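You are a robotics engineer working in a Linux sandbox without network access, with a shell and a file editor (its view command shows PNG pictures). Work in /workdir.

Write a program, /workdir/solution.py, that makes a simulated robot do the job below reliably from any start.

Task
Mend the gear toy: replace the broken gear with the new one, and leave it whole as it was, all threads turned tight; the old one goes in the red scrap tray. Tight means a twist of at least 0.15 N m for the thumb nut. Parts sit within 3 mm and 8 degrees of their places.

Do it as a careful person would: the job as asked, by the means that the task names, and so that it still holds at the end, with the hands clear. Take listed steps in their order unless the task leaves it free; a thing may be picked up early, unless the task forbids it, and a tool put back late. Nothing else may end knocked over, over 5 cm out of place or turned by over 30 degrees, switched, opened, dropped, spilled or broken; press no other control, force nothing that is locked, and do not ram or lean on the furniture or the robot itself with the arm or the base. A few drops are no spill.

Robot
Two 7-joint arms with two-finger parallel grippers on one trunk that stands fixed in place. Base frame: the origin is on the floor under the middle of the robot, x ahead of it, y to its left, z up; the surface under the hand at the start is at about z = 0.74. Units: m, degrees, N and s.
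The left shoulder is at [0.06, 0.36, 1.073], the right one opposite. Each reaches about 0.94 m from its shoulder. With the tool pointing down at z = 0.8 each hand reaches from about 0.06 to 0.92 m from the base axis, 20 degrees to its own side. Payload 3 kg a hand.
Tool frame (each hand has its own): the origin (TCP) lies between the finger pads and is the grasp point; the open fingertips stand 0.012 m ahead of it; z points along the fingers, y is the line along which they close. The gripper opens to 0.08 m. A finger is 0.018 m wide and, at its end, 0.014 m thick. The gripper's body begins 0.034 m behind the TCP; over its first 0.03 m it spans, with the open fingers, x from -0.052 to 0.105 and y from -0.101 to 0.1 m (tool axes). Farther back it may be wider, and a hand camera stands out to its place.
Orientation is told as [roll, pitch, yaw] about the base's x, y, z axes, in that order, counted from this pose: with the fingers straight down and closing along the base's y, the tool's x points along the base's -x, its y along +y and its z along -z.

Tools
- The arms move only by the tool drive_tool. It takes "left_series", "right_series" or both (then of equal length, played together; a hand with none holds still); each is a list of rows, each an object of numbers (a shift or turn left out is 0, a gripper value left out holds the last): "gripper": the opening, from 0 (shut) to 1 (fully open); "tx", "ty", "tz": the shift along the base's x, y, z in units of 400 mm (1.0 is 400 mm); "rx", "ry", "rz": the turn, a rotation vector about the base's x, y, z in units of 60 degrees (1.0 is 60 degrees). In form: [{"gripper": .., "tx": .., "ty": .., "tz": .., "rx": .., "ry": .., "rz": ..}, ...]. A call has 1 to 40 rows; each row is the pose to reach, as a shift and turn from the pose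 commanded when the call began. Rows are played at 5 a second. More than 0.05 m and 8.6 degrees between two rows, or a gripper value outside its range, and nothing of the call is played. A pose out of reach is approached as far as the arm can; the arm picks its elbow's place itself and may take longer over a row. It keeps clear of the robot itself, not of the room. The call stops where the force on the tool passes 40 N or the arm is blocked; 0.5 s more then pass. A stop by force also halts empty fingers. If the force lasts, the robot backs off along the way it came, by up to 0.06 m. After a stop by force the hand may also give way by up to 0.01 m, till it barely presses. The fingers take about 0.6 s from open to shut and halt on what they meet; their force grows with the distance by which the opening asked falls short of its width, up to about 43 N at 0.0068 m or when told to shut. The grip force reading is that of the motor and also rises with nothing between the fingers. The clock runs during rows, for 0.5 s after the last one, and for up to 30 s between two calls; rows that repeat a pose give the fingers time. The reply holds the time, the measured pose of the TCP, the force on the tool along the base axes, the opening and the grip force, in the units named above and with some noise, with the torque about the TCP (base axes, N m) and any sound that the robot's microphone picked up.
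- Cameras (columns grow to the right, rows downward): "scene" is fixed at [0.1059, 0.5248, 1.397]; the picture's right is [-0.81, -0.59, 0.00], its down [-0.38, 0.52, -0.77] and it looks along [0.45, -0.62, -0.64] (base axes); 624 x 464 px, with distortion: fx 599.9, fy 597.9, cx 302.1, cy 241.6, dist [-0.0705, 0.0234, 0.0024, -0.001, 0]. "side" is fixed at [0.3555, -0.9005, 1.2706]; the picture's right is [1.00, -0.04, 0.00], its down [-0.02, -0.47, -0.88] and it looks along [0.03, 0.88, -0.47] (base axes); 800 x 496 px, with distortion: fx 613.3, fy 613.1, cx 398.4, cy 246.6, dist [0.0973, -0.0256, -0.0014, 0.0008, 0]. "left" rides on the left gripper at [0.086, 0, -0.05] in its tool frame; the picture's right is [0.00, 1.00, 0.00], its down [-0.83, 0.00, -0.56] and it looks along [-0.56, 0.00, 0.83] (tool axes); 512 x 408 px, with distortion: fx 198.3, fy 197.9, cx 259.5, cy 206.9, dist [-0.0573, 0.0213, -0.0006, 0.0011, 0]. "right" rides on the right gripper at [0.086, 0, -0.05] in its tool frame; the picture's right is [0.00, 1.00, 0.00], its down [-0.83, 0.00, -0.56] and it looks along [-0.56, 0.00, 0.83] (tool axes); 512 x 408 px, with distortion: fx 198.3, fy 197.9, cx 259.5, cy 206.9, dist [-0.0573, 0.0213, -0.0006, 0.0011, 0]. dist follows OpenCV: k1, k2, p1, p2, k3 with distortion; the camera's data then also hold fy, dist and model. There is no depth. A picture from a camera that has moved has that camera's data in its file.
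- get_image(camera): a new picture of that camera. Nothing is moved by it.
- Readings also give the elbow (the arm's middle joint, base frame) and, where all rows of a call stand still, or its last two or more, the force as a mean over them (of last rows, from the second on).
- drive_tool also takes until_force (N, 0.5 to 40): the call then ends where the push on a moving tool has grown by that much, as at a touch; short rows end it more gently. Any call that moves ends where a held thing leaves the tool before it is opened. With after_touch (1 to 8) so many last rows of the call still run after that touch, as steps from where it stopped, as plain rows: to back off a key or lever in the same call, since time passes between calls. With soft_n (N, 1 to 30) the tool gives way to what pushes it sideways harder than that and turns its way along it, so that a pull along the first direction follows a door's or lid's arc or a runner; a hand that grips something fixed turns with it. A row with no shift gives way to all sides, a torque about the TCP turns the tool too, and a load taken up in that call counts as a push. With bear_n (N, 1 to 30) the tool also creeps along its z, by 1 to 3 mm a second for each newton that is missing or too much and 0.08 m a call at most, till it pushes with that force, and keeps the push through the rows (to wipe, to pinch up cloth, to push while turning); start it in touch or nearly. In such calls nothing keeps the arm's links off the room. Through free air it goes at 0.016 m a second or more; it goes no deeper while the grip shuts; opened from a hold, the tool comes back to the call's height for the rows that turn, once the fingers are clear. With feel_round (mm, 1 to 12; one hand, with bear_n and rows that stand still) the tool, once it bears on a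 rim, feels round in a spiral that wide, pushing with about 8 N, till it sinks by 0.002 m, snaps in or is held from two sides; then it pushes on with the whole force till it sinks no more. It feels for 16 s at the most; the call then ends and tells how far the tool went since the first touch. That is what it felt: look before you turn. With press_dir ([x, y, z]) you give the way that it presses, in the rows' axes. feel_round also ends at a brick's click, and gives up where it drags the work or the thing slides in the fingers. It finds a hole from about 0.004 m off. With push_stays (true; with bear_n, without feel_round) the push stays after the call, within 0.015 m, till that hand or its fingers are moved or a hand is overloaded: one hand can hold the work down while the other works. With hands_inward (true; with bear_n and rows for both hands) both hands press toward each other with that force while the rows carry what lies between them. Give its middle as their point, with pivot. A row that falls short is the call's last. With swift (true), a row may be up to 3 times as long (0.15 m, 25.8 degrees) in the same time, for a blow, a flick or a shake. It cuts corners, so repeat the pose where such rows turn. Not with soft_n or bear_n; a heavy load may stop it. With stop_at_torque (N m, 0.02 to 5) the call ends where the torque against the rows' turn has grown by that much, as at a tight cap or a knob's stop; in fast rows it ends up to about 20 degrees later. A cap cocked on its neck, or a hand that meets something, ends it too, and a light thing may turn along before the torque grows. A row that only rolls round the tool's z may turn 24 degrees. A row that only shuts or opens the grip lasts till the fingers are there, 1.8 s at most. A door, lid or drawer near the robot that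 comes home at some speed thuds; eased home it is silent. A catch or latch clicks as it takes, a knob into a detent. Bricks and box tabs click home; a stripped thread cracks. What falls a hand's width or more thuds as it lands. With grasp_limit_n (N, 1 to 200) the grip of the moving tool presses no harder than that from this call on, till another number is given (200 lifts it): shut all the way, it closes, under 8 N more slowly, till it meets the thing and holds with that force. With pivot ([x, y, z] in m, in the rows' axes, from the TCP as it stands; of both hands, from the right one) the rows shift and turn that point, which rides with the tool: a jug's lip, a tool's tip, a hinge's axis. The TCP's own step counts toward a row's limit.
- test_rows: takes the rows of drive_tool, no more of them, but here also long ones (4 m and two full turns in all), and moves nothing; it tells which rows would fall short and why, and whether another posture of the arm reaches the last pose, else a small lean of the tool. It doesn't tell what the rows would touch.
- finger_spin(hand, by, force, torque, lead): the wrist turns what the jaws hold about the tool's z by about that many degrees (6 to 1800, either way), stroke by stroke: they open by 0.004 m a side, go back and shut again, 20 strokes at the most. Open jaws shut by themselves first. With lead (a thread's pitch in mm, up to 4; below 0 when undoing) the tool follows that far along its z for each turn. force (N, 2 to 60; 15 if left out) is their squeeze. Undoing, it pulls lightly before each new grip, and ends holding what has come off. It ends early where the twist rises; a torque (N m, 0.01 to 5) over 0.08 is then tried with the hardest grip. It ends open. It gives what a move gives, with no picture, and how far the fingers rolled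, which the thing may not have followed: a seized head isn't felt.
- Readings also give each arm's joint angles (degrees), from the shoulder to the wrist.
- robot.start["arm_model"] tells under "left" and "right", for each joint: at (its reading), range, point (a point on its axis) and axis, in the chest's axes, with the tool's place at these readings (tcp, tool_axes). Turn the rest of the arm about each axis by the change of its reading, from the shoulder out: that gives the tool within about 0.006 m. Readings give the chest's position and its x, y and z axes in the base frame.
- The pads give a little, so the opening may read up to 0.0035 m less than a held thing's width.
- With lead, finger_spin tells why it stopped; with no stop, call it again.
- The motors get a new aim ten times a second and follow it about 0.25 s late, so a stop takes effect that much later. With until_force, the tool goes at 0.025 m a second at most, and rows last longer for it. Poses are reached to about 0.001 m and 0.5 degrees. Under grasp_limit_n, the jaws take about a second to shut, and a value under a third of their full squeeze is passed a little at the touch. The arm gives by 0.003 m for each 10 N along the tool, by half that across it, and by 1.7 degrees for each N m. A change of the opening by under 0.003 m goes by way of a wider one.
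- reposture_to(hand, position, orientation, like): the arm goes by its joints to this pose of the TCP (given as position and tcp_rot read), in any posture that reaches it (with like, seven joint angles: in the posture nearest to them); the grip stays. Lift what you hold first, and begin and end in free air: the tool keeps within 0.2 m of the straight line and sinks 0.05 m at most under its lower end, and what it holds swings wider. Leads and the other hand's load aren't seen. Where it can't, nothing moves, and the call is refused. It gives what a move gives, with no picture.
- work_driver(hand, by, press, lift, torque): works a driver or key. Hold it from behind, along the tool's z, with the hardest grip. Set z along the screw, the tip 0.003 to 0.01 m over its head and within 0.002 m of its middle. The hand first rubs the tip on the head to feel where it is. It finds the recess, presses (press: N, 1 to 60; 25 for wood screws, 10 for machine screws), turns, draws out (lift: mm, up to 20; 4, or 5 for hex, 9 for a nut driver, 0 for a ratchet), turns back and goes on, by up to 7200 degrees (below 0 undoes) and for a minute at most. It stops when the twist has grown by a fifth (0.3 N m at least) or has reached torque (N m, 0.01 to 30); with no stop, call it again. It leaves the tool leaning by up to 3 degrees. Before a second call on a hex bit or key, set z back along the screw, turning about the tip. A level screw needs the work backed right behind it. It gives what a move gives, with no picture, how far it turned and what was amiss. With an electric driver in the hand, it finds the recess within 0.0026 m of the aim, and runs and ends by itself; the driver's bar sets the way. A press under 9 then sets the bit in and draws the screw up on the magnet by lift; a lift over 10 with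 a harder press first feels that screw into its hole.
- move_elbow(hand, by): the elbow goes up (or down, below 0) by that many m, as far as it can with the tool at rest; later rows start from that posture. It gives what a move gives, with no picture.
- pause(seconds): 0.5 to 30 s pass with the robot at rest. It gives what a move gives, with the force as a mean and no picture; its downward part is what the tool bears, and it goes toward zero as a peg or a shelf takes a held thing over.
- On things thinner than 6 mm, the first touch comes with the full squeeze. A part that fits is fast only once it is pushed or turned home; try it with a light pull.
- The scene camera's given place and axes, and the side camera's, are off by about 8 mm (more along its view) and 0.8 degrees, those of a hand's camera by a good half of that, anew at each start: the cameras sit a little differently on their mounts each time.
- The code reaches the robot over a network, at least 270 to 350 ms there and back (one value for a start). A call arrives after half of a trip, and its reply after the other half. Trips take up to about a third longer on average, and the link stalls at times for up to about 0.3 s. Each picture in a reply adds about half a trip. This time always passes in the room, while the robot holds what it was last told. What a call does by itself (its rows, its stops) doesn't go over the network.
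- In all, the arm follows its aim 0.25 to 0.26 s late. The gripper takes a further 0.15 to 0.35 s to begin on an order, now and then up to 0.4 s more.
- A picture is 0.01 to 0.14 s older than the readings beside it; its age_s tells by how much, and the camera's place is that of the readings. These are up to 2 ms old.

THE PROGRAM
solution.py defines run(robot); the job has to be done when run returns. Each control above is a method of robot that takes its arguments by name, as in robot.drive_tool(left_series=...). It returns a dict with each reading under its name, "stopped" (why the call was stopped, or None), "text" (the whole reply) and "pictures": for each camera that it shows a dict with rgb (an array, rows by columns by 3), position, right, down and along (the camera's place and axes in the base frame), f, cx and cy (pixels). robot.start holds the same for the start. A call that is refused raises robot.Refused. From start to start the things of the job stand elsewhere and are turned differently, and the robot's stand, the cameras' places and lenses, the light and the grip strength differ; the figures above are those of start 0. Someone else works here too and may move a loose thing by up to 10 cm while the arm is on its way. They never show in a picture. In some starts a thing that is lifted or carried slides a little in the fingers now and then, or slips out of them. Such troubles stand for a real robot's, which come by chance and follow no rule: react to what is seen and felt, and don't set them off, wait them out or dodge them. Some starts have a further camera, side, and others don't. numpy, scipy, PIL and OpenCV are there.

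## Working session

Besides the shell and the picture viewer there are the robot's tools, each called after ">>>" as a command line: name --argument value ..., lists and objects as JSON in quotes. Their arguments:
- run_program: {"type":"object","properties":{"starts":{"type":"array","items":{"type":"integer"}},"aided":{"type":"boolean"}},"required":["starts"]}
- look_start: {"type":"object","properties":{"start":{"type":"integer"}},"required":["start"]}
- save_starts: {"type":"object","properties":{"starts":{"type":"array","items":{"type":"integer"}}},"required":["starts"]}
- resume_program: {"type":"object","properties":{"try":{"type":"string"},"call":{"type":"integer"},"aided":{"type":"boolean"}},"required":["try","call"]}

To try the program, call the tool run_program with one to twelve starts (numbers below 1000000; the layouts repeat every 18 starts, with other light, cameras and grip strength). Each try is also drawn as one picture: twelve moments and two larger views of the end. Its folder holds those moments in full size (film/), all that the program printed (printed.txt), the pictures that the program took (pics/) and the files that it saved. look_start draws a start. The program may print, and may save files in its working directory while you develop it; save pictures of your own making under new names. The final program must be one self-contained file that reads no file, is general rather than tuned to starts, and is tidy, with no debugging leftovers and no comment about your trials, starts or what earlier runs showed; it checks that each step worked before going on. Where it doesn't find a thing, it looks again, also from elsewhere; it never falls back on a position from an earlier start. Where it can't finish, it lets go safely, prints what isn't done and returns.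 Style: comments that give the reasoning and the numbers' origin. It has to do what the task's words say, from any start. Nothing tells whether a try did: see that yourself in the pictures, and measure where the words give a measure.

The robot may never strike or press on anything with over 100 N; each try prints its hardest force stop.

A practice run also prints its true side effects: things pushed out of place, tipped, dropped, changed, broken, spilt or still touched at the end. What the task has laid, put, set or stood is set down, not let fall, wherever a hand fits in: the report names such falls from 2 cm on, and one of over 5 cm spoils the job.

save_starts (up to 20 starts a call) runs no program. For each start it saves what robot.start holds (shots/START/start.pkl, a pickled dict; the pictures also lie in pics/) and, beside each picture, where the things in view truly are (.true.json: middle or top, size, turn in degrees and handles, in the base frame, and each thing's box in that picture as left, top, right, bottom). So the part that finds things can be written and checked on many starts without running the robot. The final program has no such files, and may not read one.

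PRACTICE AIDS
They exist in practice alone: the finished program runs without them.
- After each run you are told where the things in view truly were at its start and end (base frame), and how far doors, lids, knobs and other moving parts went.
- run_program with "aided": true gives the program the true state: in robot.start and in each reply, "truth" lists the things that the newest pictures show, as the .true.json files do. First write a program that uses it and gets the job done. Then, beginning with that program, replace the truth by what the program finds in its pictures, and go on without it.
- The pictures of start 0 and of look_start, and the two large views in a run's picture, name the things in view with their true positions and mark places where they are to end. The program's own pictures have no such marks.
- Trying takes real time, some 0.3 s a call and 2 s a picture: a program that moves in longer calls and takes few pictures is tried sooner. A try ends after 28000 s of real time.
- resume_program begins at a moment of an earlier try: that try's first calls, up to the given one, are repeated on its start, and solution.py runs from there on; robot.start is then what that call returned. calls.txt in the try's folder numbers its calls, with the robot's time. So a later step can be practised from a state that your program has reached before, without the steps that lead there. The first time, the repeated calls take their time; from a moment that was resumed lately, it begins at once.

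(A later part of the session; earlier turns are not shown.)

```bash
cd /workdir; mkdir -p dev; cat > dev/summ.py <<'E'
import json,glob,pickle,sys
for s in range(18):
    th={}
    for f in glob.glob(f'shots/{s}/pics/*.true.json'):
        for t in json.load(open(f))['things']:
            th[(t['name'],tuple(t.get('centre',t.get('top'))))]=t
    st=pickle.load(open(f'shots/{s}/start.pkl','rb'))
    print('== start',s,list(st['pictures']),st['left_position'],st['right_position'],st['left_tcp_rot'],st['right_tcp_rot'],st['chest position'],st['chest axes'][0])
    for k,t in sorted(th.items()):
        if t['name'] in ('scrap','gear cover'): continue
        print('   %-22s'%t['name'],t.get('centre',t.get('top')),t['size'],t['yaw'],t.get('tilt'),t.get('foot_top_z'))
E
python3 dev/summ.py
```

```text
== start 0 ['scene', 'right', 'left', 'side'] [0.6229, 0.1203, 1.0494] [0.5611, -0.3665, 1.0992] [0.0, 0.0, 0.0] [0.0, 0.0, 0.1] [0.0, -0.0, 1.0731] [1.0, 0.0004, 0.0]
   broken gear            [0.397, -0.069, 0.778] [0.053, 0.047, 0.02] -114.0 0 [0.768, 0.788]
   crank                  [0.409, -0.04, 0.819] [0.044, 0.022, 0.044] -99.0 0 [0.797, 0.841]
   crank gear             [0.411, -0.029, 0.788] [0.041, 0.041, 0.04] -99.0 0 [0.768, 0.808]
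   flower gear            [0.377, -0.106, 0.788] [0.041, 0.041, 0.04] -99.0 0 [0.768, 0.808]
   flower wheel           [0.376, -0.108, 0.816] [0.065, 0.067, 0.038] -99.0 0 [0.797, 0.835]
   gear toy base          [0.394, -0.068, 0.777] [0.21, 0.1, 0.056] -114.0 0 [0.749, 0.805]
   gear toy leaflet       [0.744, 0.001, 0.873] [0.42, 0.193, 0.265] -79.0 0 [0.74, 1.005]
   new gear               [0.584, -0.402, 0.758] [0.053, 0.053, 0.02] -8.0 20 [0.739, 0.778]
   red scrap tray         [0.489, 0.126, 0.761] [0.12, 0.1, 0.024] -89.0 0 [0.749, 0.773]
   sample pot plant       [0.874, -0.44, 0.851] [0.101, 0.101, 0.221] -90.0 0 [0.74, 0.961]
   tennis ball            [0.577, 0.412, 0.777] [0.066, 0.066, 0.066] 65.0 0 [0.744, 0.81]
   thumb nut              [0.359, -0.144, 0.801] [0.026, 0.026, 0.014] -114.0 0 [0.794, 0.808]
   thumb nut              [0.428, 0.009, 0.801] [0.026, 0.026, 0.014] -114.0 0 [0.794, 0.808]
   white odds dish        [0.577, 0.412, 0.751] [0.1, 0.1, 0.022] -114.0 0 [0.74, 0.762]
== start 1 ['scene', 'right', 'left', 'side'] [0.505, 0.0992, 1.0776] [0.4579, -0.3678, 1.0196] [0.0, 0.0, 0.0] [0.0, 0.0, 0.0] [0.0, 0.0002, 1.0729] [1.0, 0.0, 0.0]
   broken gear            [0.581, -0.125, 0.778] [0.053, 0.047, 0.02] -123.0 0 [0.768, 0.788]
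   crank                  [0.598, -0.099, 0.819] [0.044, 0.022, 0.044] -108.0 0 [0.797, 0.841]
   crank gear             [0.601, -0.089, 0.788] [0.041, 0.041, 0.04] -108.0 0 [0.768, 0.808]
   flower gear            [0.556, -0.159, 0.788] [0.041, 0.041, 0.04] -108.0 0 [0.768, 0.808]
   flower wheel           [0.555, -0.161, 0.816] [0.065, 0.067, 0.038] -108.0 0 [0.797, 0.835]
   gear toy base          [0.578, -0.124, 0.777] [0.21, 0.1, 0.056] -123.0 0 [0.749, 0.805]
   new gear               [0.673, -0.373, 0.759] [0.053, 0.053, 0.02] -139.0 0 [0.749, 0.769]
   red scrap tray         [0.695, 0.162, 0.761] [0.12, 0.1, 0.024] -89.0 0 [0.749, 0.773]
   repair board           [0.618, -0.109, 0.744] [0.84, 0.32, 0.009] -89.0 0 [0.74, 0.749]
   thumb nut              [0.533, -0.194, 0.801] [0.026, 0.026, 0.014] -123.0 0 [0.794, 0.808]
   thumb nut              [0.624, -0.053, 0.801] [0.026, 0.026, 0.014] -123.0 0 [0.794, 0.808]
== start 2 ['scene', 'right', 'left', 'side'] [0.634, 0.0355, 1.0444] [0.437, -0.3268, 1.0561] [0.0, 0.0, 0.0] [0.0, 0.0, 0.0] [-0.0, 0.0, 1.0729] [1.0, 0.0004, 0.0]
   broken gear            [0.407, -0.146, 0.778] [0.053, 0.047, 0.02] -88.0 0 [0.768, 0.788]
   crank                  [0.406, -0.114, 0.819] [0.044, 0.022, 0.044] -73.0 0 [0.797, 0.841]
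   crank gear             [0.403, -0.104, 0.788] [0.041, 0.041, 0.04] -73.0 0 [0.768, 0.808]
   flower gear            [0.406, -0.188, 0.788] [0.041, 0.041, 0.04] -73.0 0 [0.768, 0.808]
   flower wheel           [0.407, -0.19, 0.816] [0.065, 0.067, 0.038] -73.0 0 [0.797, 0.835]
   gear toy base          [0.404, -0.146, 0.777] [0.21, 0.1, 0.056] -88.0 0 [0.749, 0.805]
   gear toy leaflet       [0.735, -0.187, 0.873] [0.42, 0.193, 0.265] -101.0 0 [0.74, 1.005]
   new gear               [0.522, -0.392, 0.759] [0.053, 0.053, 0.02] -175.0 0 [0.749, 0.769]
   red scrap tray         [0.489, 0.107, 0.761] [0.12, 0.1, 0.024] -90.0 0 [0.749, 0.773]
   repair board           [0.408, -0.162, 0.744] [0.84, 0.32, 0.009] -90.0 0 [0.74, 0.749]
   tennis ball            [0.703, 0.315, 0.777] [0.066, 0.066, 0.066] 96.0 0 [0.744, 0.81]
   thumb nut              [0.401, -0.062, 0.801] [0.026, 0.026, 0.014] -88.0 0 [0.794, 0.808]
   thumb nut              [0.407, -0.23, 0.801] [0.026, 0.026, 0.014] -88.0 0 [0.794, 0.808]
   white odds dish        [0.703, 0.315, 0.751] [0.1, 0.1, 0.022] -83.0 0 [0.74, 0.762]
== start 3 ['scene', 'right', 'left', 'side'] [0.6376, 0.0338, 1.0677] [0.4106, -0.4506, 1.0848] [0.0, 0.0, 0.0] [0.0, 0.0, 0.0] [-0.0, -0.0, 1.0732] [1.0, 0.0, 0.0]
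   broken gear            [0.44, -0.176, 0.778] [0.053, 0.047, 0.02] -100.0 0 [0.768, 0.788]
   crank                  [0.445, -0.144, 0.819] [0.044, 0.022, 0.044] -85.0 0 [0.797, 0.841]
   crank gear             [0.445, -0.134, 0.788] [0.041, 0.041, 0.04] -85.0 0 [0.768, 0.808]
   flower gear            [0.43, -0.216, 0.788] [0.041, 0.041, 0.04] -85.0 0 [0.768, 0.808]
   flower wheel           [0.43, -0.218, 0.816] [0.065, 0.067, 0.038] -85.0 0 [0.797, 0.835]
   gear toy base          [0.437, -0.175, 0.777] [0.21, 0.1, 0.056] -100.0 0 [0.749, 0.805]
   gear toy leaflet       [0.835, -0.005, 0.873] [0.42, 0.193, 0.265] -79.0 0 [0.74, 1.005]
   new gear               [0.468, -0.34, 0.759] [0.053, 0.053, 0.02] 55.0 0 [0.749, 0.769]
   red scrap tray         [0.531, 0.035, 0.761] [0.12, 0.1, 0.024] 87.0 0 [0.749, 0.773]
   repair board           [0.469, -0.129, 0.744] [0.84, 0.32, 0.009] -89.0 0 [0.74, 0.749]
   thumb nut              [0.423, -0.258, 0.801] [0.026, 0.026, 0.014] -100.0 0 [0.794, 0.808]
   thumb nut              [0.452, -0.092, 0.801] [0.026, 0.026, 0.014] -100.0 0 [0.794, 0.808]
== start 4 ['scene', 'right', 'left', 'side'] [0.5755, 0.1472, 1.0138] [0.4556, -0.2838, 1.0953] [0.0, 0.0, 0.0] [0.0, 0.0, 0.0] [-0.0, 0.0, 1.073] [1.0, 0.0004, 0.0]
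   broken gear            [0.457, -0.053, 0.778] [0.053, 0.047, 0.02] -65.0 0 [0.768, 0.788]
   crank                  [0.443, -0.024, 0.819] [0.044, 0.022, 0.044] -50.0 0 [0.797, 0.841]
   crank gear             [0.436, -0.016, 0.788] [0.041, 0.041, 0.04] -50.0 0 [0.768, 0.808]
   flower gear            [0.472, -0.092, 0.788] [0.041, 0.041, 0.04] -50.0 0 [0.768, 0.808]
   flower wheel           [0.473, -0.094, 0.816] [0.065, 0.067, 0.038] -50.0 0 [0.797, 0.835]
   gear toy base          [0.454, -0.054, 0.777] [0.21, 0.1, 0.056] -65.0 0 [0.749, 0.805]
   gear toy leaflet       [0.785, 0.014, 0.873] [0.42, 0.193, 0.265] -83.0 0 [0.74, 1.005]
   new gear               [0.397, -0.242, 0.759] [0.053, 0.053, 0.02] 35.0 0 [0.749, 0.769]
   red scrap tray         [0.49, 0.168, 0.761] [0.12, 0.1, 0.024] -90.0 0 [0.749, 0.773]
   repair board           [0.412, -0.102, 0.744] [0.84, 0.32, 0.009] -90.0 0 [0.74, 0.749]
   tennis ball            [0.637, 0.424, 0.777] [0.066, 0.066, 0.066] 97.0 0 [0.744, 0.81]
   thumb nut              [0.419, 0.022, 0.801] [0.026, 0.026, 0.014] -65.0 0 [0.794, 0.808]
   thumb nut              [0.49, -0.13, 0.801] [0.026, 0.026, 0.014] -65.0 0 [0.794, 0.808]
   white odds dish        [0.637, 0.424, 0.751] [0.1, 0.1, 0.022] -82.0 0 [0.74, 0.762]
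== start 5 ['scene', 'right', 'left', 'side'] [0.584, 0.1414, 1.0153] [0.5433, -0.3561, 0.9977] [0.0, 0.0, 0.0] [0.0, 0.0, 0.0] [0.0001, -0.0001, 1.0732] [1.0, 0.0004, 0.0]
   broken gear            [0.47, -0.05, 0.778] [0.053, 0.047, 0.02] -99.0 0 [0.768, 0.788]
   crank                  [0.474, -0.019, 0.819] [0.044, 0.022, 0.044] -84.0 0 [0.797, 0.841]
   crank gear             [0.473, -0.008, 0.788] [0.041, 0.041, 0.04] -84.0 0 [0.768, 0.808]
   flower gear            [0.461, -0.091, 0.788] [0.041, 0.041, 0.04] -84.0 0 [0.768, 0.808]
   flower wheel           [0.461, -0.093, 0.816] [0.065, 0.067, 0.038] -84.0 0 [0.797, 0.835]
   gear toy base          [0.467, -0.05, 0.777] [0.21, 0.1, 0.056] -99.0 0 [0.749, 0.805]
   gear toy leaflet       [0.778, 0.086, 0.873] [0.42, 0.193, 0.265] -100.0 0 [0.74, 1.005]
   new gear               [0.561, -0.237, 0.759] [0.053, 0.053, 0.02] -10.0 0 [0.749, 0.769]
   red scrap tray         [0.394, 0.148, 0.761] [0.12, 0.1, 0.024] -34.0 0 [0.749, 0.773]
   repair board           [0.417, -0.016, 0.744] [0.84, 0.32, 0.009] -89.0 0 [0.74, 0.749]
   sample pot plant       [0.874, -0.34, 0.851] [0.101, 0.101, 0.221] -90.0 0 [0.74, 0.961]
   tennis ball            [0.609, 0.492, 0.777] [0.066, 0.066, 0.066] 102.0 0 [0.744, 0.81]
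   thumb nut              [0.454, -0.133, 0.801] [0.026, 0.026, 0.014] -99.0 0 [0.794, 0.808]
   thumb nut              [0.48, 0.033, 0.801] [0.026, 0.026, 0.014] -99.0 0 [0.794, 0.808]
== start 6 ['scene', 'right', 'left', 'side'] [0.5392, 0.1894, 1.0183] [0.5483, -0.2687, 1.0411] [0.0, 0.0, 0.0] [0.0, 0.0, 0.0] [-0.0, 0.0002, 1.0732] [1.0, 0.0004, 0.0]
   broken gear            [0.383, -0.001, 0.778] [0.053, 0.047, 0.02] -85.0 0 [0.768, 0.788]
   crank                  [0.38, 0.03, 0.819] [0.044, 0.022, 0.044] -70.0 0 [0.797, 0.841]
   crank gear             [0.376, 0.04, 0.788] [0.041, 0.041, 0.04] -70.0 0 [0.768, 0.808]
   flower gear            [0.384, -0.043, 0.788] [0.041, 0.041, 0.04] -70.0 0 [0.768, 0.808]
   flower wheel           [0.385, -0.045, 0.816] [0.065, 0.067, 0.038] -70.0 0 [0.797, 0.835]
   gear toy base          [0.38, -0.002, 0.777] [0.21, 0.1, 0.056] -85.0 0 [0.749, 0.805]
   gear toy leaflet       [0.747, 0.068, 0.873] [0.42, 0.193, 0.265] -89.0 0 [0.74, 1.005]
   new gear               [0.417, -0.183, 0.759] [0.053, 0.053, 0.02] 124.0 0 [0.749, 0.769]
   red scrap tray         [0.533, 0.125, 0.761] [0.12, 0.1, 0.024] 90.0 0 [0.749, 0.773]
   repair board           [0.41, 0.003, 0.744] [0.84, 0.32, 0.009] -90.0 0 [0.74, 0.749]
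   sample pot plant       [0.874, -0.34, 0.851] [0.101, 0.101, 0.221] -90.0 0 [0.74, 0.961]
   tennis ball            [0.569, 0.516, 0.777] [0.066, 0.066, 0.066] 104.0 0 [0.744, 0.81]
   thumb nut              [0.372, 0.082, 0.801] [0.026, 0.026, 0.014] -85.0 0 [0.794, 0.808]
   thumb nut              [0.388, -0.085, 0.801] [0.026, 0.026, 0.014] -85.0 0 [0.794, 0.808]
== start 7 ['scene', 'right', 'left', 'side'] [0.522, 0.098, 1.0575] [0.4444, -0.2814, 1.0358] [0.0, 0.0, 0.0] [0.0, 0.0, 0.0] [0.0002, 0.0002, 1.0732] [1.0, 0.0004, 0.0]
   broken gear            [0.397, -0.07, 0.778] [0.053, 0.047, 0.02] -74.0 0 [0.768, 0.788]
   crank                  [0.388, -0.04, 0.819] [0.044, 0.022, 0.044] -59.0 0 [0.797, 0.841]
   crank gear             [0.383, -0.031, 0.788] [0.041, 0.041, 0.04] -59.0 0 [0.768, 0.808]
   flower gear            [0.405, -0.112, 0.788] [0.041, 0.041, 0.04] -59.0 0 [0.768, 0.808]
   flower wheel           [0.406, -0.113, 0.816] [0.065, 0.067, 0.038] -59.0 0 [0.797, 0.835]
   gear toy base          [0.394, -0.071, 0.777] [0.21, 0.1, 0.056] -74.0 0 [0.749, 0.805]
   gear toy leaflet       [0.746, 0.038, 0.873] [0.42, 0.193, 0.265] -105.0 0 [0.74, 1.005]
   new gear               [0.543, -0.175, 0.759] [0.053, 0.053, 0.02] -69.0 0 [0.749, 0.769]
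   red scrap tray         [0.478, 0.192, 0.761] [0.12, 0.1, 0.024] -89.0 0 [0.749, 0.773]
   repair board           [0.404, -0.08, 0.744] [0.84, 0.32, 0.009] -89.0 0 [0.74, 0.749]
   tennis ball            [0.593, 0.441, 0.777] [0.066, 0.066, 0.066] 86.0 0 [0.744, 0.81]
   thumb nut              [0.371, 0.01, 0.801] [0.026, 0.026, 0.014] -74.0 0 [0.794, 0.808]
   thumb nut              [0.417, -0.152, 0.801] [0.026, 0.026, 0.014] -74.0 0 [0.794, 0.808]
== start 8 ['scene', 'right', 'left', 'side'] [0.5284, 0.1838, 1.0653] [0.4307, -0.306, 1.0279] [0.0, 0.0, 0.0] [0.0, 0.0, 0.0] [0.0001, -0.0001, 1.073] [1.0, 0.0004, 0.0]
   broken gear            [0.443, -0.078, 0.778] [0.053, 0.047, 0.02] -93.0 0 [0.768, 0.788]
   crank                  [0.444, -0.046, 0.819] [0.044, 0.022, 0.044] -78.0 0 [0.797, 0.841]
   crank gear             [0.441, -0.036, 0.788] [0.041, 0.041, 0.04] -78.0 0 [0.768, 0.808]
   flower gear            [0.437, -0.12, 0.788] [0.041, 0.041, 0.04] -78.0 0 [0.768, 0.808]
   flower wheel           [0.438, -0.122, 0.816] [0.065, 0.067, 0.038] -78.0 0 [0.797, 0.835]
   gear toy base          [0.439, -0.078, 0.777] [0.21, 0.1, 0.056] -93.0 0 [0.749, 0.805]
   gear toy leaflet       [0.828, 0.161, 0.873] [0.42, 0.193, 0.265] -96.0 0 [0.74, 1.005]
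   new gear               [0.551, -0.048, 0.759] [0.053, 0.053, 0.02] 29.0 0 [0.749, 0.769]
   red scrap tray         [0.456, 0.138, 0.761] [0.12, 0.1, 0.024] -46.0 0 [0.749, 0.773]
   repair board           [0.459, 0.053, 0.744] [0.84, 0.32, 0.009] -90.0 0 [0.74, 0.749]
   thumb nut              [0.435, -0.162, 0.801] [0.026, 0.026, 0.014] -93.0 0 [0.794, 0.808]
   thumb nut              [0.444, 0.006, 0.801] [0.026, 0.026, 0.014] -93.0 0 [0.794, 0.808]
== start 9 ['scene', 'right', 'left', 'side'] [0.5974, -0.0306, 1.0412] [0.4472, -0.4713, 1.0896] [0.0, 0.0, 0.0] [0.0, 0.0, 0.0] [0.0001, -0.0001, 1.073] [1.0, 0.0004, 0.0]
   broken gear            [0.478, -0.225, 0.778] [0.053, 0.047, 0.02] -71.0 0 [0.768, 0.788]
   crank                  [0.467, -0.196, 0.819] [0.044, 0.022, 0.044] -56.0 0 [0.797, 0.841]
   crank gear             [0.461, -0.187, 0.788] [0.041, 0.041, 0.04] -56.0 0 [0.768, 0.808]
   flower gear            [0.489, -0.266, 0.788] [0.041, 0.041, 0.04] -56.0 0 [0.768, 0.808]
   flower wheel           [0.49, -0.268, 0.816] [0.065, 0.067, 0.038] -56.0 0 [0.797, 0.835]
   gear toy base          [0.475, -0.226, 0.777] [0.21, 0.1, 0.056] -71.0 0 [0.749, 0.805]
   gear toy leaflet       [0.854, -0.104, 0.873] [0.42, 0.193, 0.265] -74.0 0 [0.74, 1.005]
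   new gear               [0.615, -0.181, 0.759] [0.053, 0.053, 0.02] 60.0 0 [0.749, 0.769]
   red scrap tray         [0.581, 0.022, 0.761] [0.12, 0.1, 0.024] -88.0 0 [0.749, 0.773]
   repair board           [0.508, -0.25, 0.744] [0.84, 0.32, 0.009] -88.0 0 [0.74, 0.749]
   tennis ball            [0.751, 0.294, 0.777] [0.066, 0.066, 0.066] 67.0 0 [0.744, 0.81]
   thumb nut              [0.447, -0.147, 0.801] [0.026, 0.026, 0.014] -71.0 0 [0.794, 0.808]
   thumb nut              [0.502, -0.306, 0.801] [0.026, 0.026, 0.014] -71.0 0 [0.794, 0.808]
== start 10 ['scene', 'right', 'left', 'side'] [0.6194, 0.1887, 1.0053] [0.5691, -0.2776, 0.9985] [0.0, 0.0, 0.0] [0.0, 0.0, 0.0] [-0.0001, -0.0001, 1.0729] [1.0, 0.0004, 0.0]
   broken gear            [0.43, -0.068, 0.778] [0.053, 0.047, 0.02] -142.0 0 [0.768, 0.788]
   crank                  [0.455, -0.048, 0.819] [0.044, 0.022, 0.044] -127.0 0 [0.797, 0.841]
   crank gear             [0.461, -0.04, 0.788] [0.041, 0.041, 0.04] -127.0 0 [0.768, 0.808]
   flower gear            [0.395, -0.091, 0.788] [0.041, 0.041, 0.04] -127.0 0 [0.768, 0.808]
   flower wheel           [0.393, -0.093, 0.816] [0.065, 0.067, 0.038] -127.0 0 [0.797, 0.835]
   gear toy base          [0.428, -0.065, 0.777] [0.21, 0.1, 0.056] -142.0 0 [0.749, 0.805]
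   gear toy leaflet       [0.735, 0.039, 0.873] [0.42, 0.193, 0.265] -91.0 0 [0.74, 1.005]
   new gear               [0.496, -0.321, 0.759] [0.053, 0.053, 0.02] -10.0 0 [0.749, 0.769]
   red scrap tray         [0.539, 0.229, 0.761] [0.12, 0.1, 0.024] -90.0 0 [0.749, 0.773]
   repair board           [0.457, -0.04, 0.744] [0.84, 0.32, 0.009] -90.0 0 [0.74, 0.749]
   tennis ball            [0.628, 0.483, 0.777] [0.066, 0.066, 0.066] 79.0 0 [0.744, 0.81]
   thumb nut              [0.361, -0.117, 0.801] [0.026, 0.026, 0.014] -142.0 0 [0.794, 0.808]
   thumb nut              [0.494, -0.014, 0.801] [0.026, 0.026, 0.014] -142.0 0 [0.794, 0.808]
   white odds dish        [0.628, 0.483, 0.751] [0.1, 0.1, 0.022] -100.0 0 [0.74, 0.762]
== start 11 ['scene', 'right', 'left', 'side'] [0.6259, -0.0213, 1.0102] [0.3933, -0.5443, 1.0637] [0.0, 0.0, 0.0] [0.0, 0.0, 0.1] [0.0, 0.0001, 1.0729] [1.0, 0.0004, 0.0]
   broken gear            [0.372, -0.26, 0.778] [0.053, 0.047, 0.02] -83.0 0 [0.768, 0.788]
   crank                  [0.368, -0.228, 0.819] [0.044, 0.022, 0.044] -68.0 0 [0.797, 0.841]
   crank gear             [0.364, -0.218, 0.788] [0.041, 0.041, 0.04] -68.0 0 [0.768, 0.808]
   flower gear            [0.374, -0.302, 0.788] [0.041, 0.041, 0.04] -68.0 0 [0.768, 0.808]
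   flower wheel           [0.375, -0.303, 0.816] [0.065, 0.067, 0.038] -68.0 0 [0.797, 0.835]
   gear toy base          [0.369, -0.26, 0.777] [0.21, 0.1, 0.056] -83.0 0 [0.749, 0.805]
   gear toy leaflet       [0.749, -0.126, 0.873] [0.42, 0.193, 0.265] -90.0 0 [0.74, 1.005]
   new gear               [0.409, -0.061, 0.759] [0.053, 0.053, 0.02] 70.0 0 [0.749, 0.769]
   red scrap tray         [0.523, -0.075, 0.761] [0.12, 0.1, 0.024] -113.0 0 [0.749, 0.773]
   repair board           [0.415, -0.135, 0.744] [0.84, 0.32, 0.009] -92.0 0 [0.74, 0.749]
   thumb nut              [0.359, -0.177, 0.801] [0.026, 0.026, 0.014] -83.0 0 [0.794, 0.808]
   thumb nut              [0.379, -0.343, 0.801] [0.026, 0.026, 0.014] -83.0 0 [0.794, 0.808]
== start 12 ['scene', 'right', 'left', 'side'] [0.5415, 0.1354, 1.0028] [0.4783, -0.2684, 1.0745] [0.0, 0.0, 0.0] [0.0, 0.0, 0.0] [-0.0001, 0.0, 1.0731] [1.0, 0.0, 0.0]
   broken gear            [0.499, -0.085, 0.778] [0.053, 0.047, 0.02] -102.0 0 [0.768, 0.788]
   crank                  [0.506, -0.054, 0.819] [0.044, 0.022, 0.044] -87.0 0 [0.797, 0.841]
   crank gear             [0.505, -0.044, 0.788] [0.041, 0.041, 0.04] -87.0 0 [0.768, 0.808]
   flower gear            [0.487, -0.126, 0.788] [0.041, 0.041, 0.04] -87.0 0 [0.768, 0.808]
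   flower wheel           [0.487, -0.128, 0.816] [0.065, 0.067, 0.038] -87.0 0 [0.797, 0.835]
   gear toy base          [0.496, -0.085, 0.777] [0.21, 0.1, 0.056] -102.0 0 [0.749, 0.805]
   gear toy leaflet       [0.808, 0.048, 0.873] [0.42, 0.193, 0.265] -85.0 0 [0.74, 1.005]
   new gear               [0.468, -0.313, 0.759] [0.053, 0.053, 0.02] -169.0 0 [0.749, 0.769]
   red scrap tray         [0.47, 0.127, 0.761] [0.12, 0.1, 0.024] 178.0 0 [0.749, 0.773]
   repair board           [0.459, -0.047, 0.744] [0.84, 0.32, 0.009] -90.0 0 [0.74, 0.749]
   tennis ball            [0.769, 0.387, 0.777] [0.066, 0.066, 0.066] 66.0 0 [0.744, 0.81]
   thumb nut              [0.478, -0.167, 0.801] [0.026, 0.026, 0.014] -102.0 0 [0.794, 0.808]
   thumb nut              [0.514, -0.003, 0.801] [0.026, 0.026, 0.014] -102.0 0 [0.794, 0.808]
   white odds dish        [0.769, 0.387, 0.751] [0.1, 0.1, 0.022] -113.0 0 [0.74, 0.762]
== start 13 ['scene', 'right', 'left', 'side'] [0.5455, 0.0283, 1.064] [0.3891, -0.4233, 1.0222] [0.1, 0.0, 0.1] [0.0, 0.0, 0.0] [-0.0001, -0.0002, 1.0731] [1.0, 0.0004, 0.0]
   broken gear            [0.439, -0.204, 0.778] [0.053, 0.047, 0.02] -81.0 0 [0.768, 0.788]
   crank                  [0.434, -0.173, 0.819] [0.044, 0.022, 0.044] -66.0 0 [0.797, 0.841]
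   crank gear             [0.429, -0.163, 0.788] [0.041, 0.041, 0.04] -66.0 0 [0.768, 0.808]
   flower gear            [0.443, -0.246, 0.788] [0.041, 0.041, 0.04] -66.0 0 [0.768, 0.808]
   flower wheel           [0.443, -0.248, 0.816] [0.065, 0.067, 0.038] -66.0 0 [0.797, 0.835]
   gear toy base          [0.436, -0.205, 0.777] [0.21, 0.1, 0.056] -81.0 0 [0.749, 0.805]
   gear toy leaflet       [0.816, -0.05, 0.873] [0.42, 0.193, 0.265] -100.0 0 [0.74, 1.005]
   new gear               [0.594, -0.359, 0.759] [0.053, 0.053, 0.02] 2.0 0 [0.749, 0.769]
   red scrap tray         [0.476, 0.023, 0.761] [0.12, 0.1, 0.024] 94.0 0 [0.749, 0.773]
   repair board           [0.465, -0.138, 0.744] [0.84, 0.32, 0.009] -90.0 0 [0.74, 0.749]
   thumb nut              [0.422, -0.122, 0.801] [0.026, 0.026, 0.014] -81.0 0 [0.794, 0.808]
   thumb nut              [0.449, -0.288, 0.801] [0.026, 0.026, 0.014] -81.0 0 [0.794, 0.808]
== start 14 ['scene', 'right', 'left', 'side'] [0.629, -0.0383, 1.0786] [0.4273, -0.3915, 1.0789] [0.0, 0.0, 0.0] [0.0, 0.0, 0.0] [-0.0, -0.0001, 1.0729] [1.0, 0.0004, 0.0]
   broken gear            [0.39, -0.181, 0.778] [0.053, 0.047, 0.02] -81.0 0 [0.768, 0.788]
   crank                  [0.385, -0.15, 0.819] [0.044, 0.022, 0.044] -66.0 0 [0.797, 0.841]
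   crank gear             [0.381, -0.14, 0.788] [0.041, 0.041, 0.04] -66.0 0 [0.768, 0.808]
   flower gear            [0.394, -0.223, 0.788] [0.041, 0.041, 0.04] -66.0 0 [0.768, 0.808]
   flower wheel           [0.394, -0.225, 0.816] [0.065, 0.067, 0.038] -66.0 0 [0.797, 0.835]
   gear toy base          [0.387, -0.182, 0.777] [0.21, 0.1, 0.056] -81.0 0 [0.749, 0.805]
   gear toy leaflet       [0.778, -0.13, 0.873] [0.42, 0.193, 0.265] -100.0 0 [0.74, 1.005]
   new gear               [0.558, -0.459, 0.759] [0.053, 0.053, 0.02] 11.0 0 [0.749, 0.769]
   red scrap tray         [0.507, 0.068, 0.761] [0.12, 0.1, 0.024] -92.0 0 [0.749, 0.773]
   repair board           [0.419, -0.2, 0.744] [0.84, 0.32, 0.009] -92.0 0 [0.74, 0.749]
   thumb nut              [0.374, -0.098, 0.801] [0.026, 0.026, 0.014] -81.0 0 [0.794, 0.808]
   thumb nut              [0.4, -0.265, 0.801] [0.026, 0.026, 0.014] -81.0 0 [0.794, 0.808]
== start 15 ['scene', 'right', 'left', 'side'] [0.5206, 0.1141, 1.0369] [0.5463, -0.3964, 1.0507] [0.0, 0.0, 0.0] [0.0, 0.0, 0.0] [-0.0002, -0.0001, 1.0729] [1.0, 0.0004, 0.0]
   broken gear            [0.383, -0.089, 0.778] [0.053, 0.047, 0.02] -90.0 0 [0.768, 0.788]
   crank                  [0.383, -0.058, 0.819] [0.044, 0.022, 0.044] -75.0 0 [0.797, 0.841]
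   crank gear             [0.38, -0.047, 0.788] [0.041, 0.041, 0.04] -75.0 0 [0.768, 0.808]
   flower gear            [0.381, -0.131, 0.788] [0.041, 0.041, 0.04] -75.0 0 [0.768, 0.808]
   flower wheel           [0.381, -0.133, 0.816] [0.065, 0.067, 0.038] -75.0 0 [0.797, 0.835]
   gear toy base          [0.38, -0.089, 0.777] [0.21, 0.1, 0.056] -90.0 0 [0.749, 0.805]
   gear toy leaflet       [0.743, 0.01, 0.873] [0.42, 0.193, 0.265] -87.0 0 [0.74, 1.005]
   new gear               [0.494, -0.236, 0.759] [0.053, 0.053, 0.02] 116.0 0 [0.749, 0.769]
   red scrap tray         [0.474, 0.161, 0.761] [0.12, 0.1, 0.024] -90.0 0 [0.749, 0.773]
   repair board           [0.396, -0.11, 0.744] [0.84, 0.32, 0.009] -90.0 0 [0.74, 0.749]
   sample pot plant       [0.874, -0.44, 0.851] [0.101, 0.101, 0.221] -90.0 0 [0.74, 0.961]
   tennis ball            [0.634, 0.42, 0.777] [0.066, 0.066, 0.066] 101.0 0 [0.744, 0.81]
   thumb nut              [0.38, -0.005, 0.801] [0.026, 0.026, 0.014] -90.0 0 [0.794, 0.808]
   thumb nut              [0.381, -0.173, 0.801] [0.026, 0.026, 0.014] -90.0 0 [0.794, 0.808]
== start 16 ['scene', 'right', 'left', 'side'] [0.4871, 0.2203, 1.0173] [0.538, -0.1604, 1.0052] [0.0, 0.0, 0.0] [0.0, 0.0, 0.0] [-0.0001, -0.0, 1.0726] [1.0, 0.0004, 0.0]
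   broken gear            [0.481, 0.023, 0.778] [0.053, 0.047, 0.02] -77.0 0 [0.768, 0.788]
   crank                  [0.474, 0.053, 0.819] [0.044, 0.022, 0.044] -62.0 0 [0.797, 0.841]
   crank gear             [0.469, 0.063, 0.788] [0.041, 0.041, 0.04] -62.0 0 [0.768, 0.808]
   flower gear            [0.487, -0.019, 0.788] [0.041, 0.041, 0.04] -62.0 0 [0.768, 0.808]
   flower wheel           [0.488, -0.021, 0.816] [0.065, 0.067, 0.038] -62.0 0 [0.797, 0.835]
   gear toy base          [0.478, 0.022, 0.777] [0.21, 0.1, 0.056] -77.0 0 [0.749, 0.805]
   gear toy leaflet       [0.72, 0.002, 0.873] [0.42, 0.193, 0.265] -90.0 0 [0.74, 1.005]
   new gear               [0.488, -0.191, 0.759] [0.053, 0.053, 0.02] 45.0 0 [0.749, 0.769]
   red scrap tray         [0.503, 0.238, 0.761] [0.12, 0.1, 0.024] -90.0 0 [0.749, 0.773]
   repair board           [0.422, -0.031, 0.744] [0.84, 0.32, 0.009] -90.0 0 [0.74, 0.749]
   tennis ball            [0.651, 0.465, 0.777] [0.066, 0.066, 0.066] 97.0 0 [0.744, 0.81]
   thumb nut              [0.46, 0.104, 0.801] [0.026, 0.026, 0.014] -77.0 0 [0.794, 0.808]
   thumb nut              [0.496, -0.06, 0.801] [0.026, 0.026, 0.014] -77.0 0 [0.794, 0.808]
   white odds dish        [0.651, 0.465, 0.751] [0.1, 0.1, 0.022] -82.0 0 [0.74, 0.762]
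== start 17 ['scene', 'right', 'left', 'side'] [0.4071, 0.0519, 1.0722] [0.47, -0.3404, 1.0749] [0.0, 0.0, 0.0] [0.0, 0.0, 0.0] [0.0002, 0.0001, 1.0729] [1.0, 0.0, 0.0]
   broken gear            [0.437, -0.107, 0.778] [0.053, 0.047, 0.02] -47.0 0 [0.768, 0.788]
   crank                  [0.415, -0.084, 0.819] [0.044, 0.022, 0.044] -32.0 0 [0.797, 0.841]
   crank gear             [0.406, -0.078, 0.788] [0.041, 0.041, 0.04] -32.0 0 [0.768, 0.808]
   flower gear            [0.463, -0.14, 0.788] [0.041, 0.041, 0.04] -32.0 0 [0.768, 0.808]
   flower wheel           [0.465, -0.141, 0.816] [0.065, 0.067, 0.038] -32.0 0 [0.797, 0.835]
   gear toy base          [0.434, -0.109, 0.777] [0.21, 0.1, 0.056] -47.0 0 [0.749, 0.805]
   gear toy leaflet       [0.782, 0.046, 0.873] [0.42, 0.193, 0.265] -92.0 0 [0.74, 1.005]
   new gear               [0.479, -0.273, 0.759] [0.053, 0.053, 0.02] 138.0 0 [0.749, 0.769]
   red scrap tray         [0.544, 0.205, 0.761] [0.12, 0.1, 0.024] -89.0 0 [0.749, 0.773]
   repair board           [0.467, -0.066, 0.744] [0.84, 0.32, 0.009] -89.0 0 [0.74, 0.749]
   thumb nut              [0.377, -0.048, 0.801] [0.026, 0.026, 0.014] -47.0 0 [0.794, 0.808]
   thumb nut              [0.491, -0.171, 0.801] [0.026, 0.026, 0.014] -47.0 0 [0.794, 0.808]
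```

```bash
cd /workdir; cat > dev/mont.py <<'E'
import pickle,cv2,numpy as np
for cam in ['scene','side','left','right']:
    ims=[]
    for s in range(18):
        st=pickle.load(open(f'shots/{s}/start.pkl','rb'))
        im=st['pictures'][cam]['rgb'][:,:,::-1].copy()
        im=cv2.resize(im,(480,360),interpolation=cv2.INTER_AREA)
        cv2.putText(im,str(s),(5,25),0,0.8,(0,255,255),2)
        ims.append(im)
    ims+= [np.zeros_like(ims[0])]*2
    cv2.imwrite(f'dev/m_{cam}.png',np.vstack([np.hstack(ims[i*4:i*4+4]) for i in range(5)]))
st=pickle.load(open(f'shots/0/start.pkl','rb'))
im=st['pictures']['scene']['rgb'][:,:,::-1]
cv2.imwrite('dev/z.png',cv2.resize(im[230:370,280:480],None,fx=6,fy=6,interpolation=cv2.INTER_CUBIC))
E
python3 dev/mont.py
```

```text
(no output)
```

View /workdir/dev/m_scene.png

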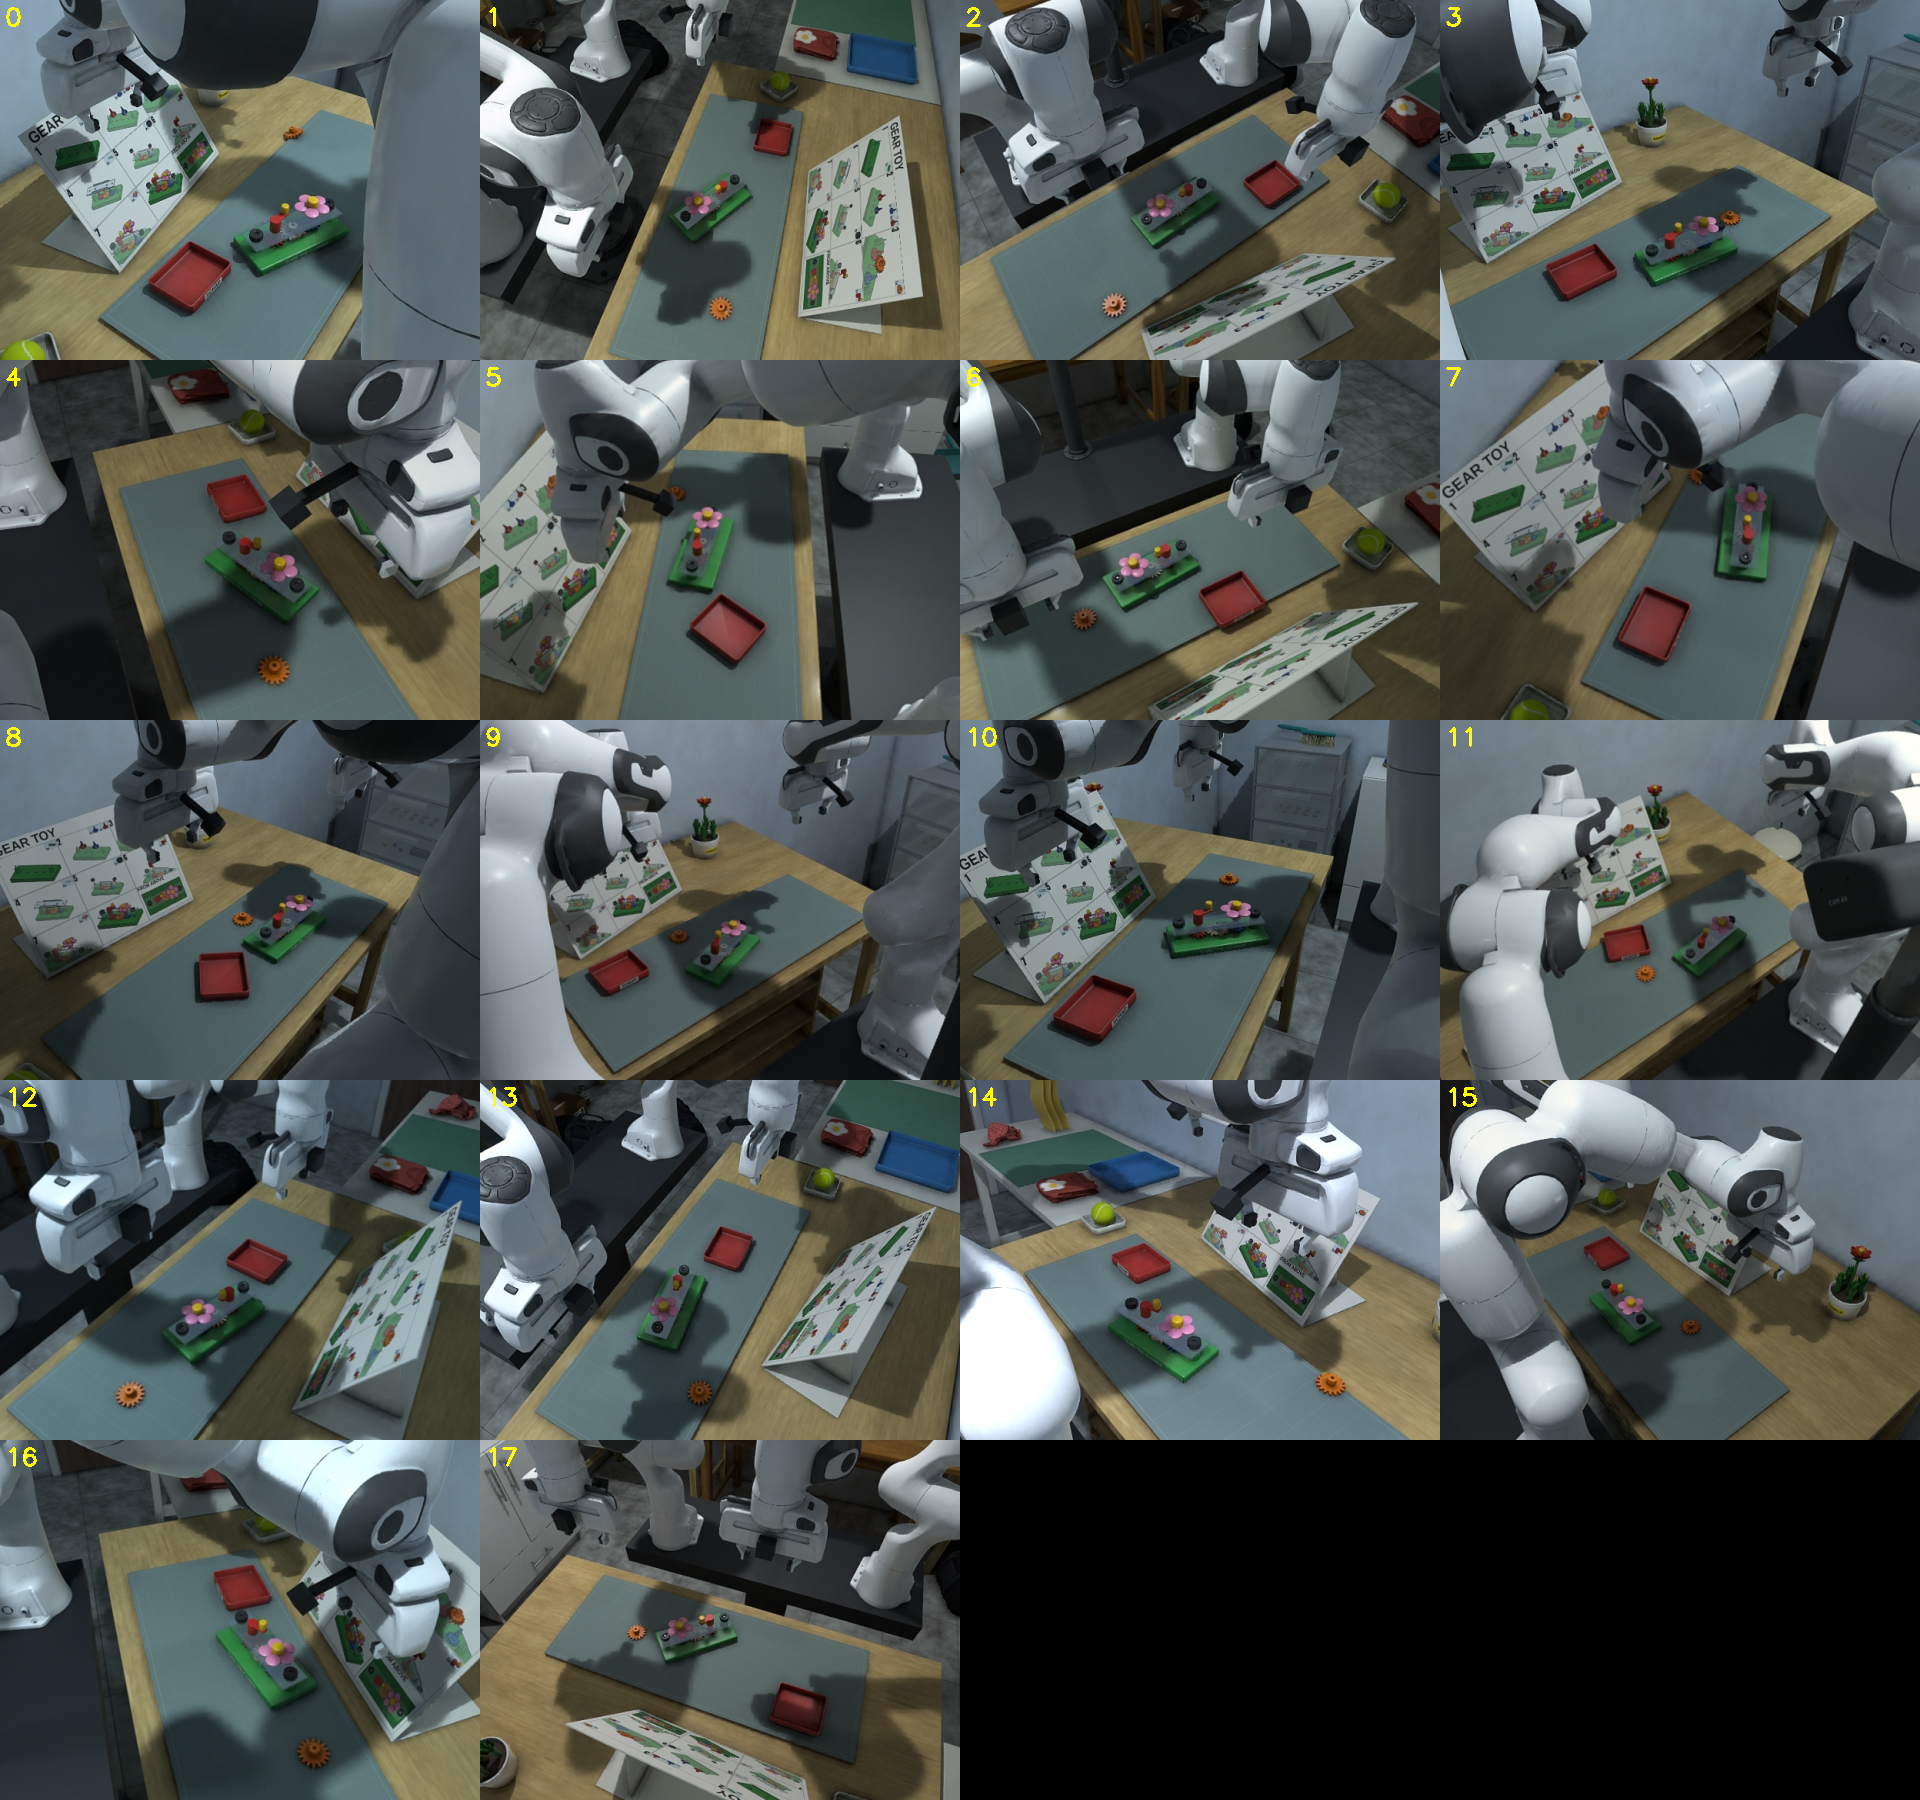

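View /workdir/dev/z.png

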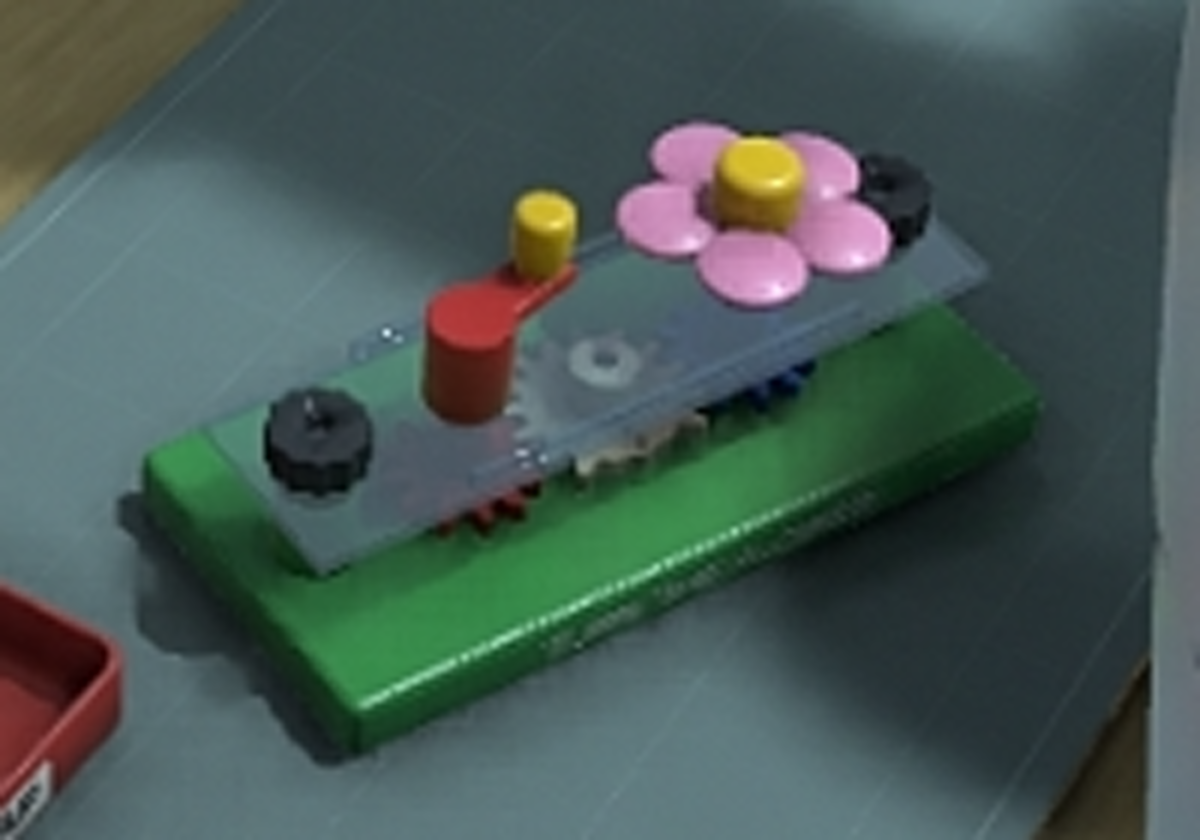

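```bash
cd /workdir; cat > dev/lib0.py <<'E'
import numpy as np, cv2, pickle, time
from scipy.spatial.transform import Rotation as Rot
R0=np.diag([-1.,1,-1])
def rpy(r,p,y): return Rot.from_euler('xyz',[r,p,y],degrees=True).as_matrix()@R0
class Arm:
    def __init__(s,robot,name):
        s.r=robot; s.n=name; s.last=robot.start
    @property
    def p(s): return np.array(s.last[s.n+'_position'],float)
    @property
    def R(s): return rpy(*s.last[s.n+'_tcp_rot'])
    def rows(s,p,R,step=0.04,astep=8,grip=None,hold=0):
        d=np.array(p)-s.p; w=Rot.from_matrix(R@s.R.T).as_rotvec(degrees=True)
        n=max(1,int(np.ceil(max(np.linalg.norm(d)/step,np.linalg.norm(w)/astep))))
        out=[]
        for i in list(range(1,n+1))+[n]*hold:
            a=d*i/n/0.4; b=w*i/n/60
            row=dict(tx=a[0],ty=a[1],tz=a[2],rx=b[0],ry=b[1],rz=b[2])
            row={k:float(v) for k,v in row.items()}
            if grip is not None: row['gripper']=grip/0.08
            out.append(row)
        return out
    def go(s,p,R=None,step=0.04,grip=None,hold=0,astep=8,**kw):
        R=s.R if R is None else R
        rows=s.rows(p,R,step,astep,grip=grip,hold=hold)
        s.last=s.r.drive_tool(**{s.n+'_series':rows},**kw)
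        return s.last
    def show(s,tag=''):
        l=s.last;n=s.n
        print(tag,'t',l['clock'],'p',l[n+'_position'],'r',l[n+'_tcp_rot'],'F',l[n+'_force'],'T',l[n+'_ft_torque'],'w',l[n+'_grip_width'],'gf',l[n+'_grip_force'],'stop',l['stopped'])
def truth(rep,name):
    return [t for t in rep['truth'] if t['name']==name]
E
cat dev/lib0.py > solution.py; cat >> solution.py <<'E'
def run(robot):
    print(type(robot.start['truth']), robot.start['truth'])
    a=Arm(robot,'right'); b=Arm(robot,'left')
    b.go([0.4,0.4,1.1]); print(b.last['text']); print(list(b.last['pictures']), list(b.last))
    c=np.array(truth(robot.start,'gear toy base')[0]['centre']); yaw=truth(robot.start,'gear toy base')[0]['yaw']
    lf=truth(robot.start,'gear toy leaflet')[0]
    log=[]
    def snap(tag):
        r=robot.get_image(camera='right'); a.show(tag)
        log.append((tag,r)); return r
    a.go([c[0],c[1],1.0]); r=snap('top'); print(r['text'])
    # leaflet: normal faces the robot
    L=np.array(lf['centre'])
    for dy,dz in [(0,0),(0.12,0.05),(0,0.05),(-0.12,0.05),(0.12,-0.03),(0,-0.03),(-0.12,-0.03)]:
        far=0.13 if (dy==0 and dz==0) else 0.07
        a.go([L[0]-far+0.3*dz*2-0.02,L[1]+dy,L[2]+dz+far*0.5+0.02],rpy(0,-20,lf['yaw']+90)); snap('leaf')
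    a.go([c[0],c[1],1.0],rpy(0,0,0))
    for y in (yaw+90,yaw+180,yaw+270-360*0 if False else yaw):
        a.go([c[0],c[1],0.87],rpy(0,0,y)); snap('toy')
    pickle.dump(log,open('log.pkl','wb'))
E
```

```text
(no output)
```

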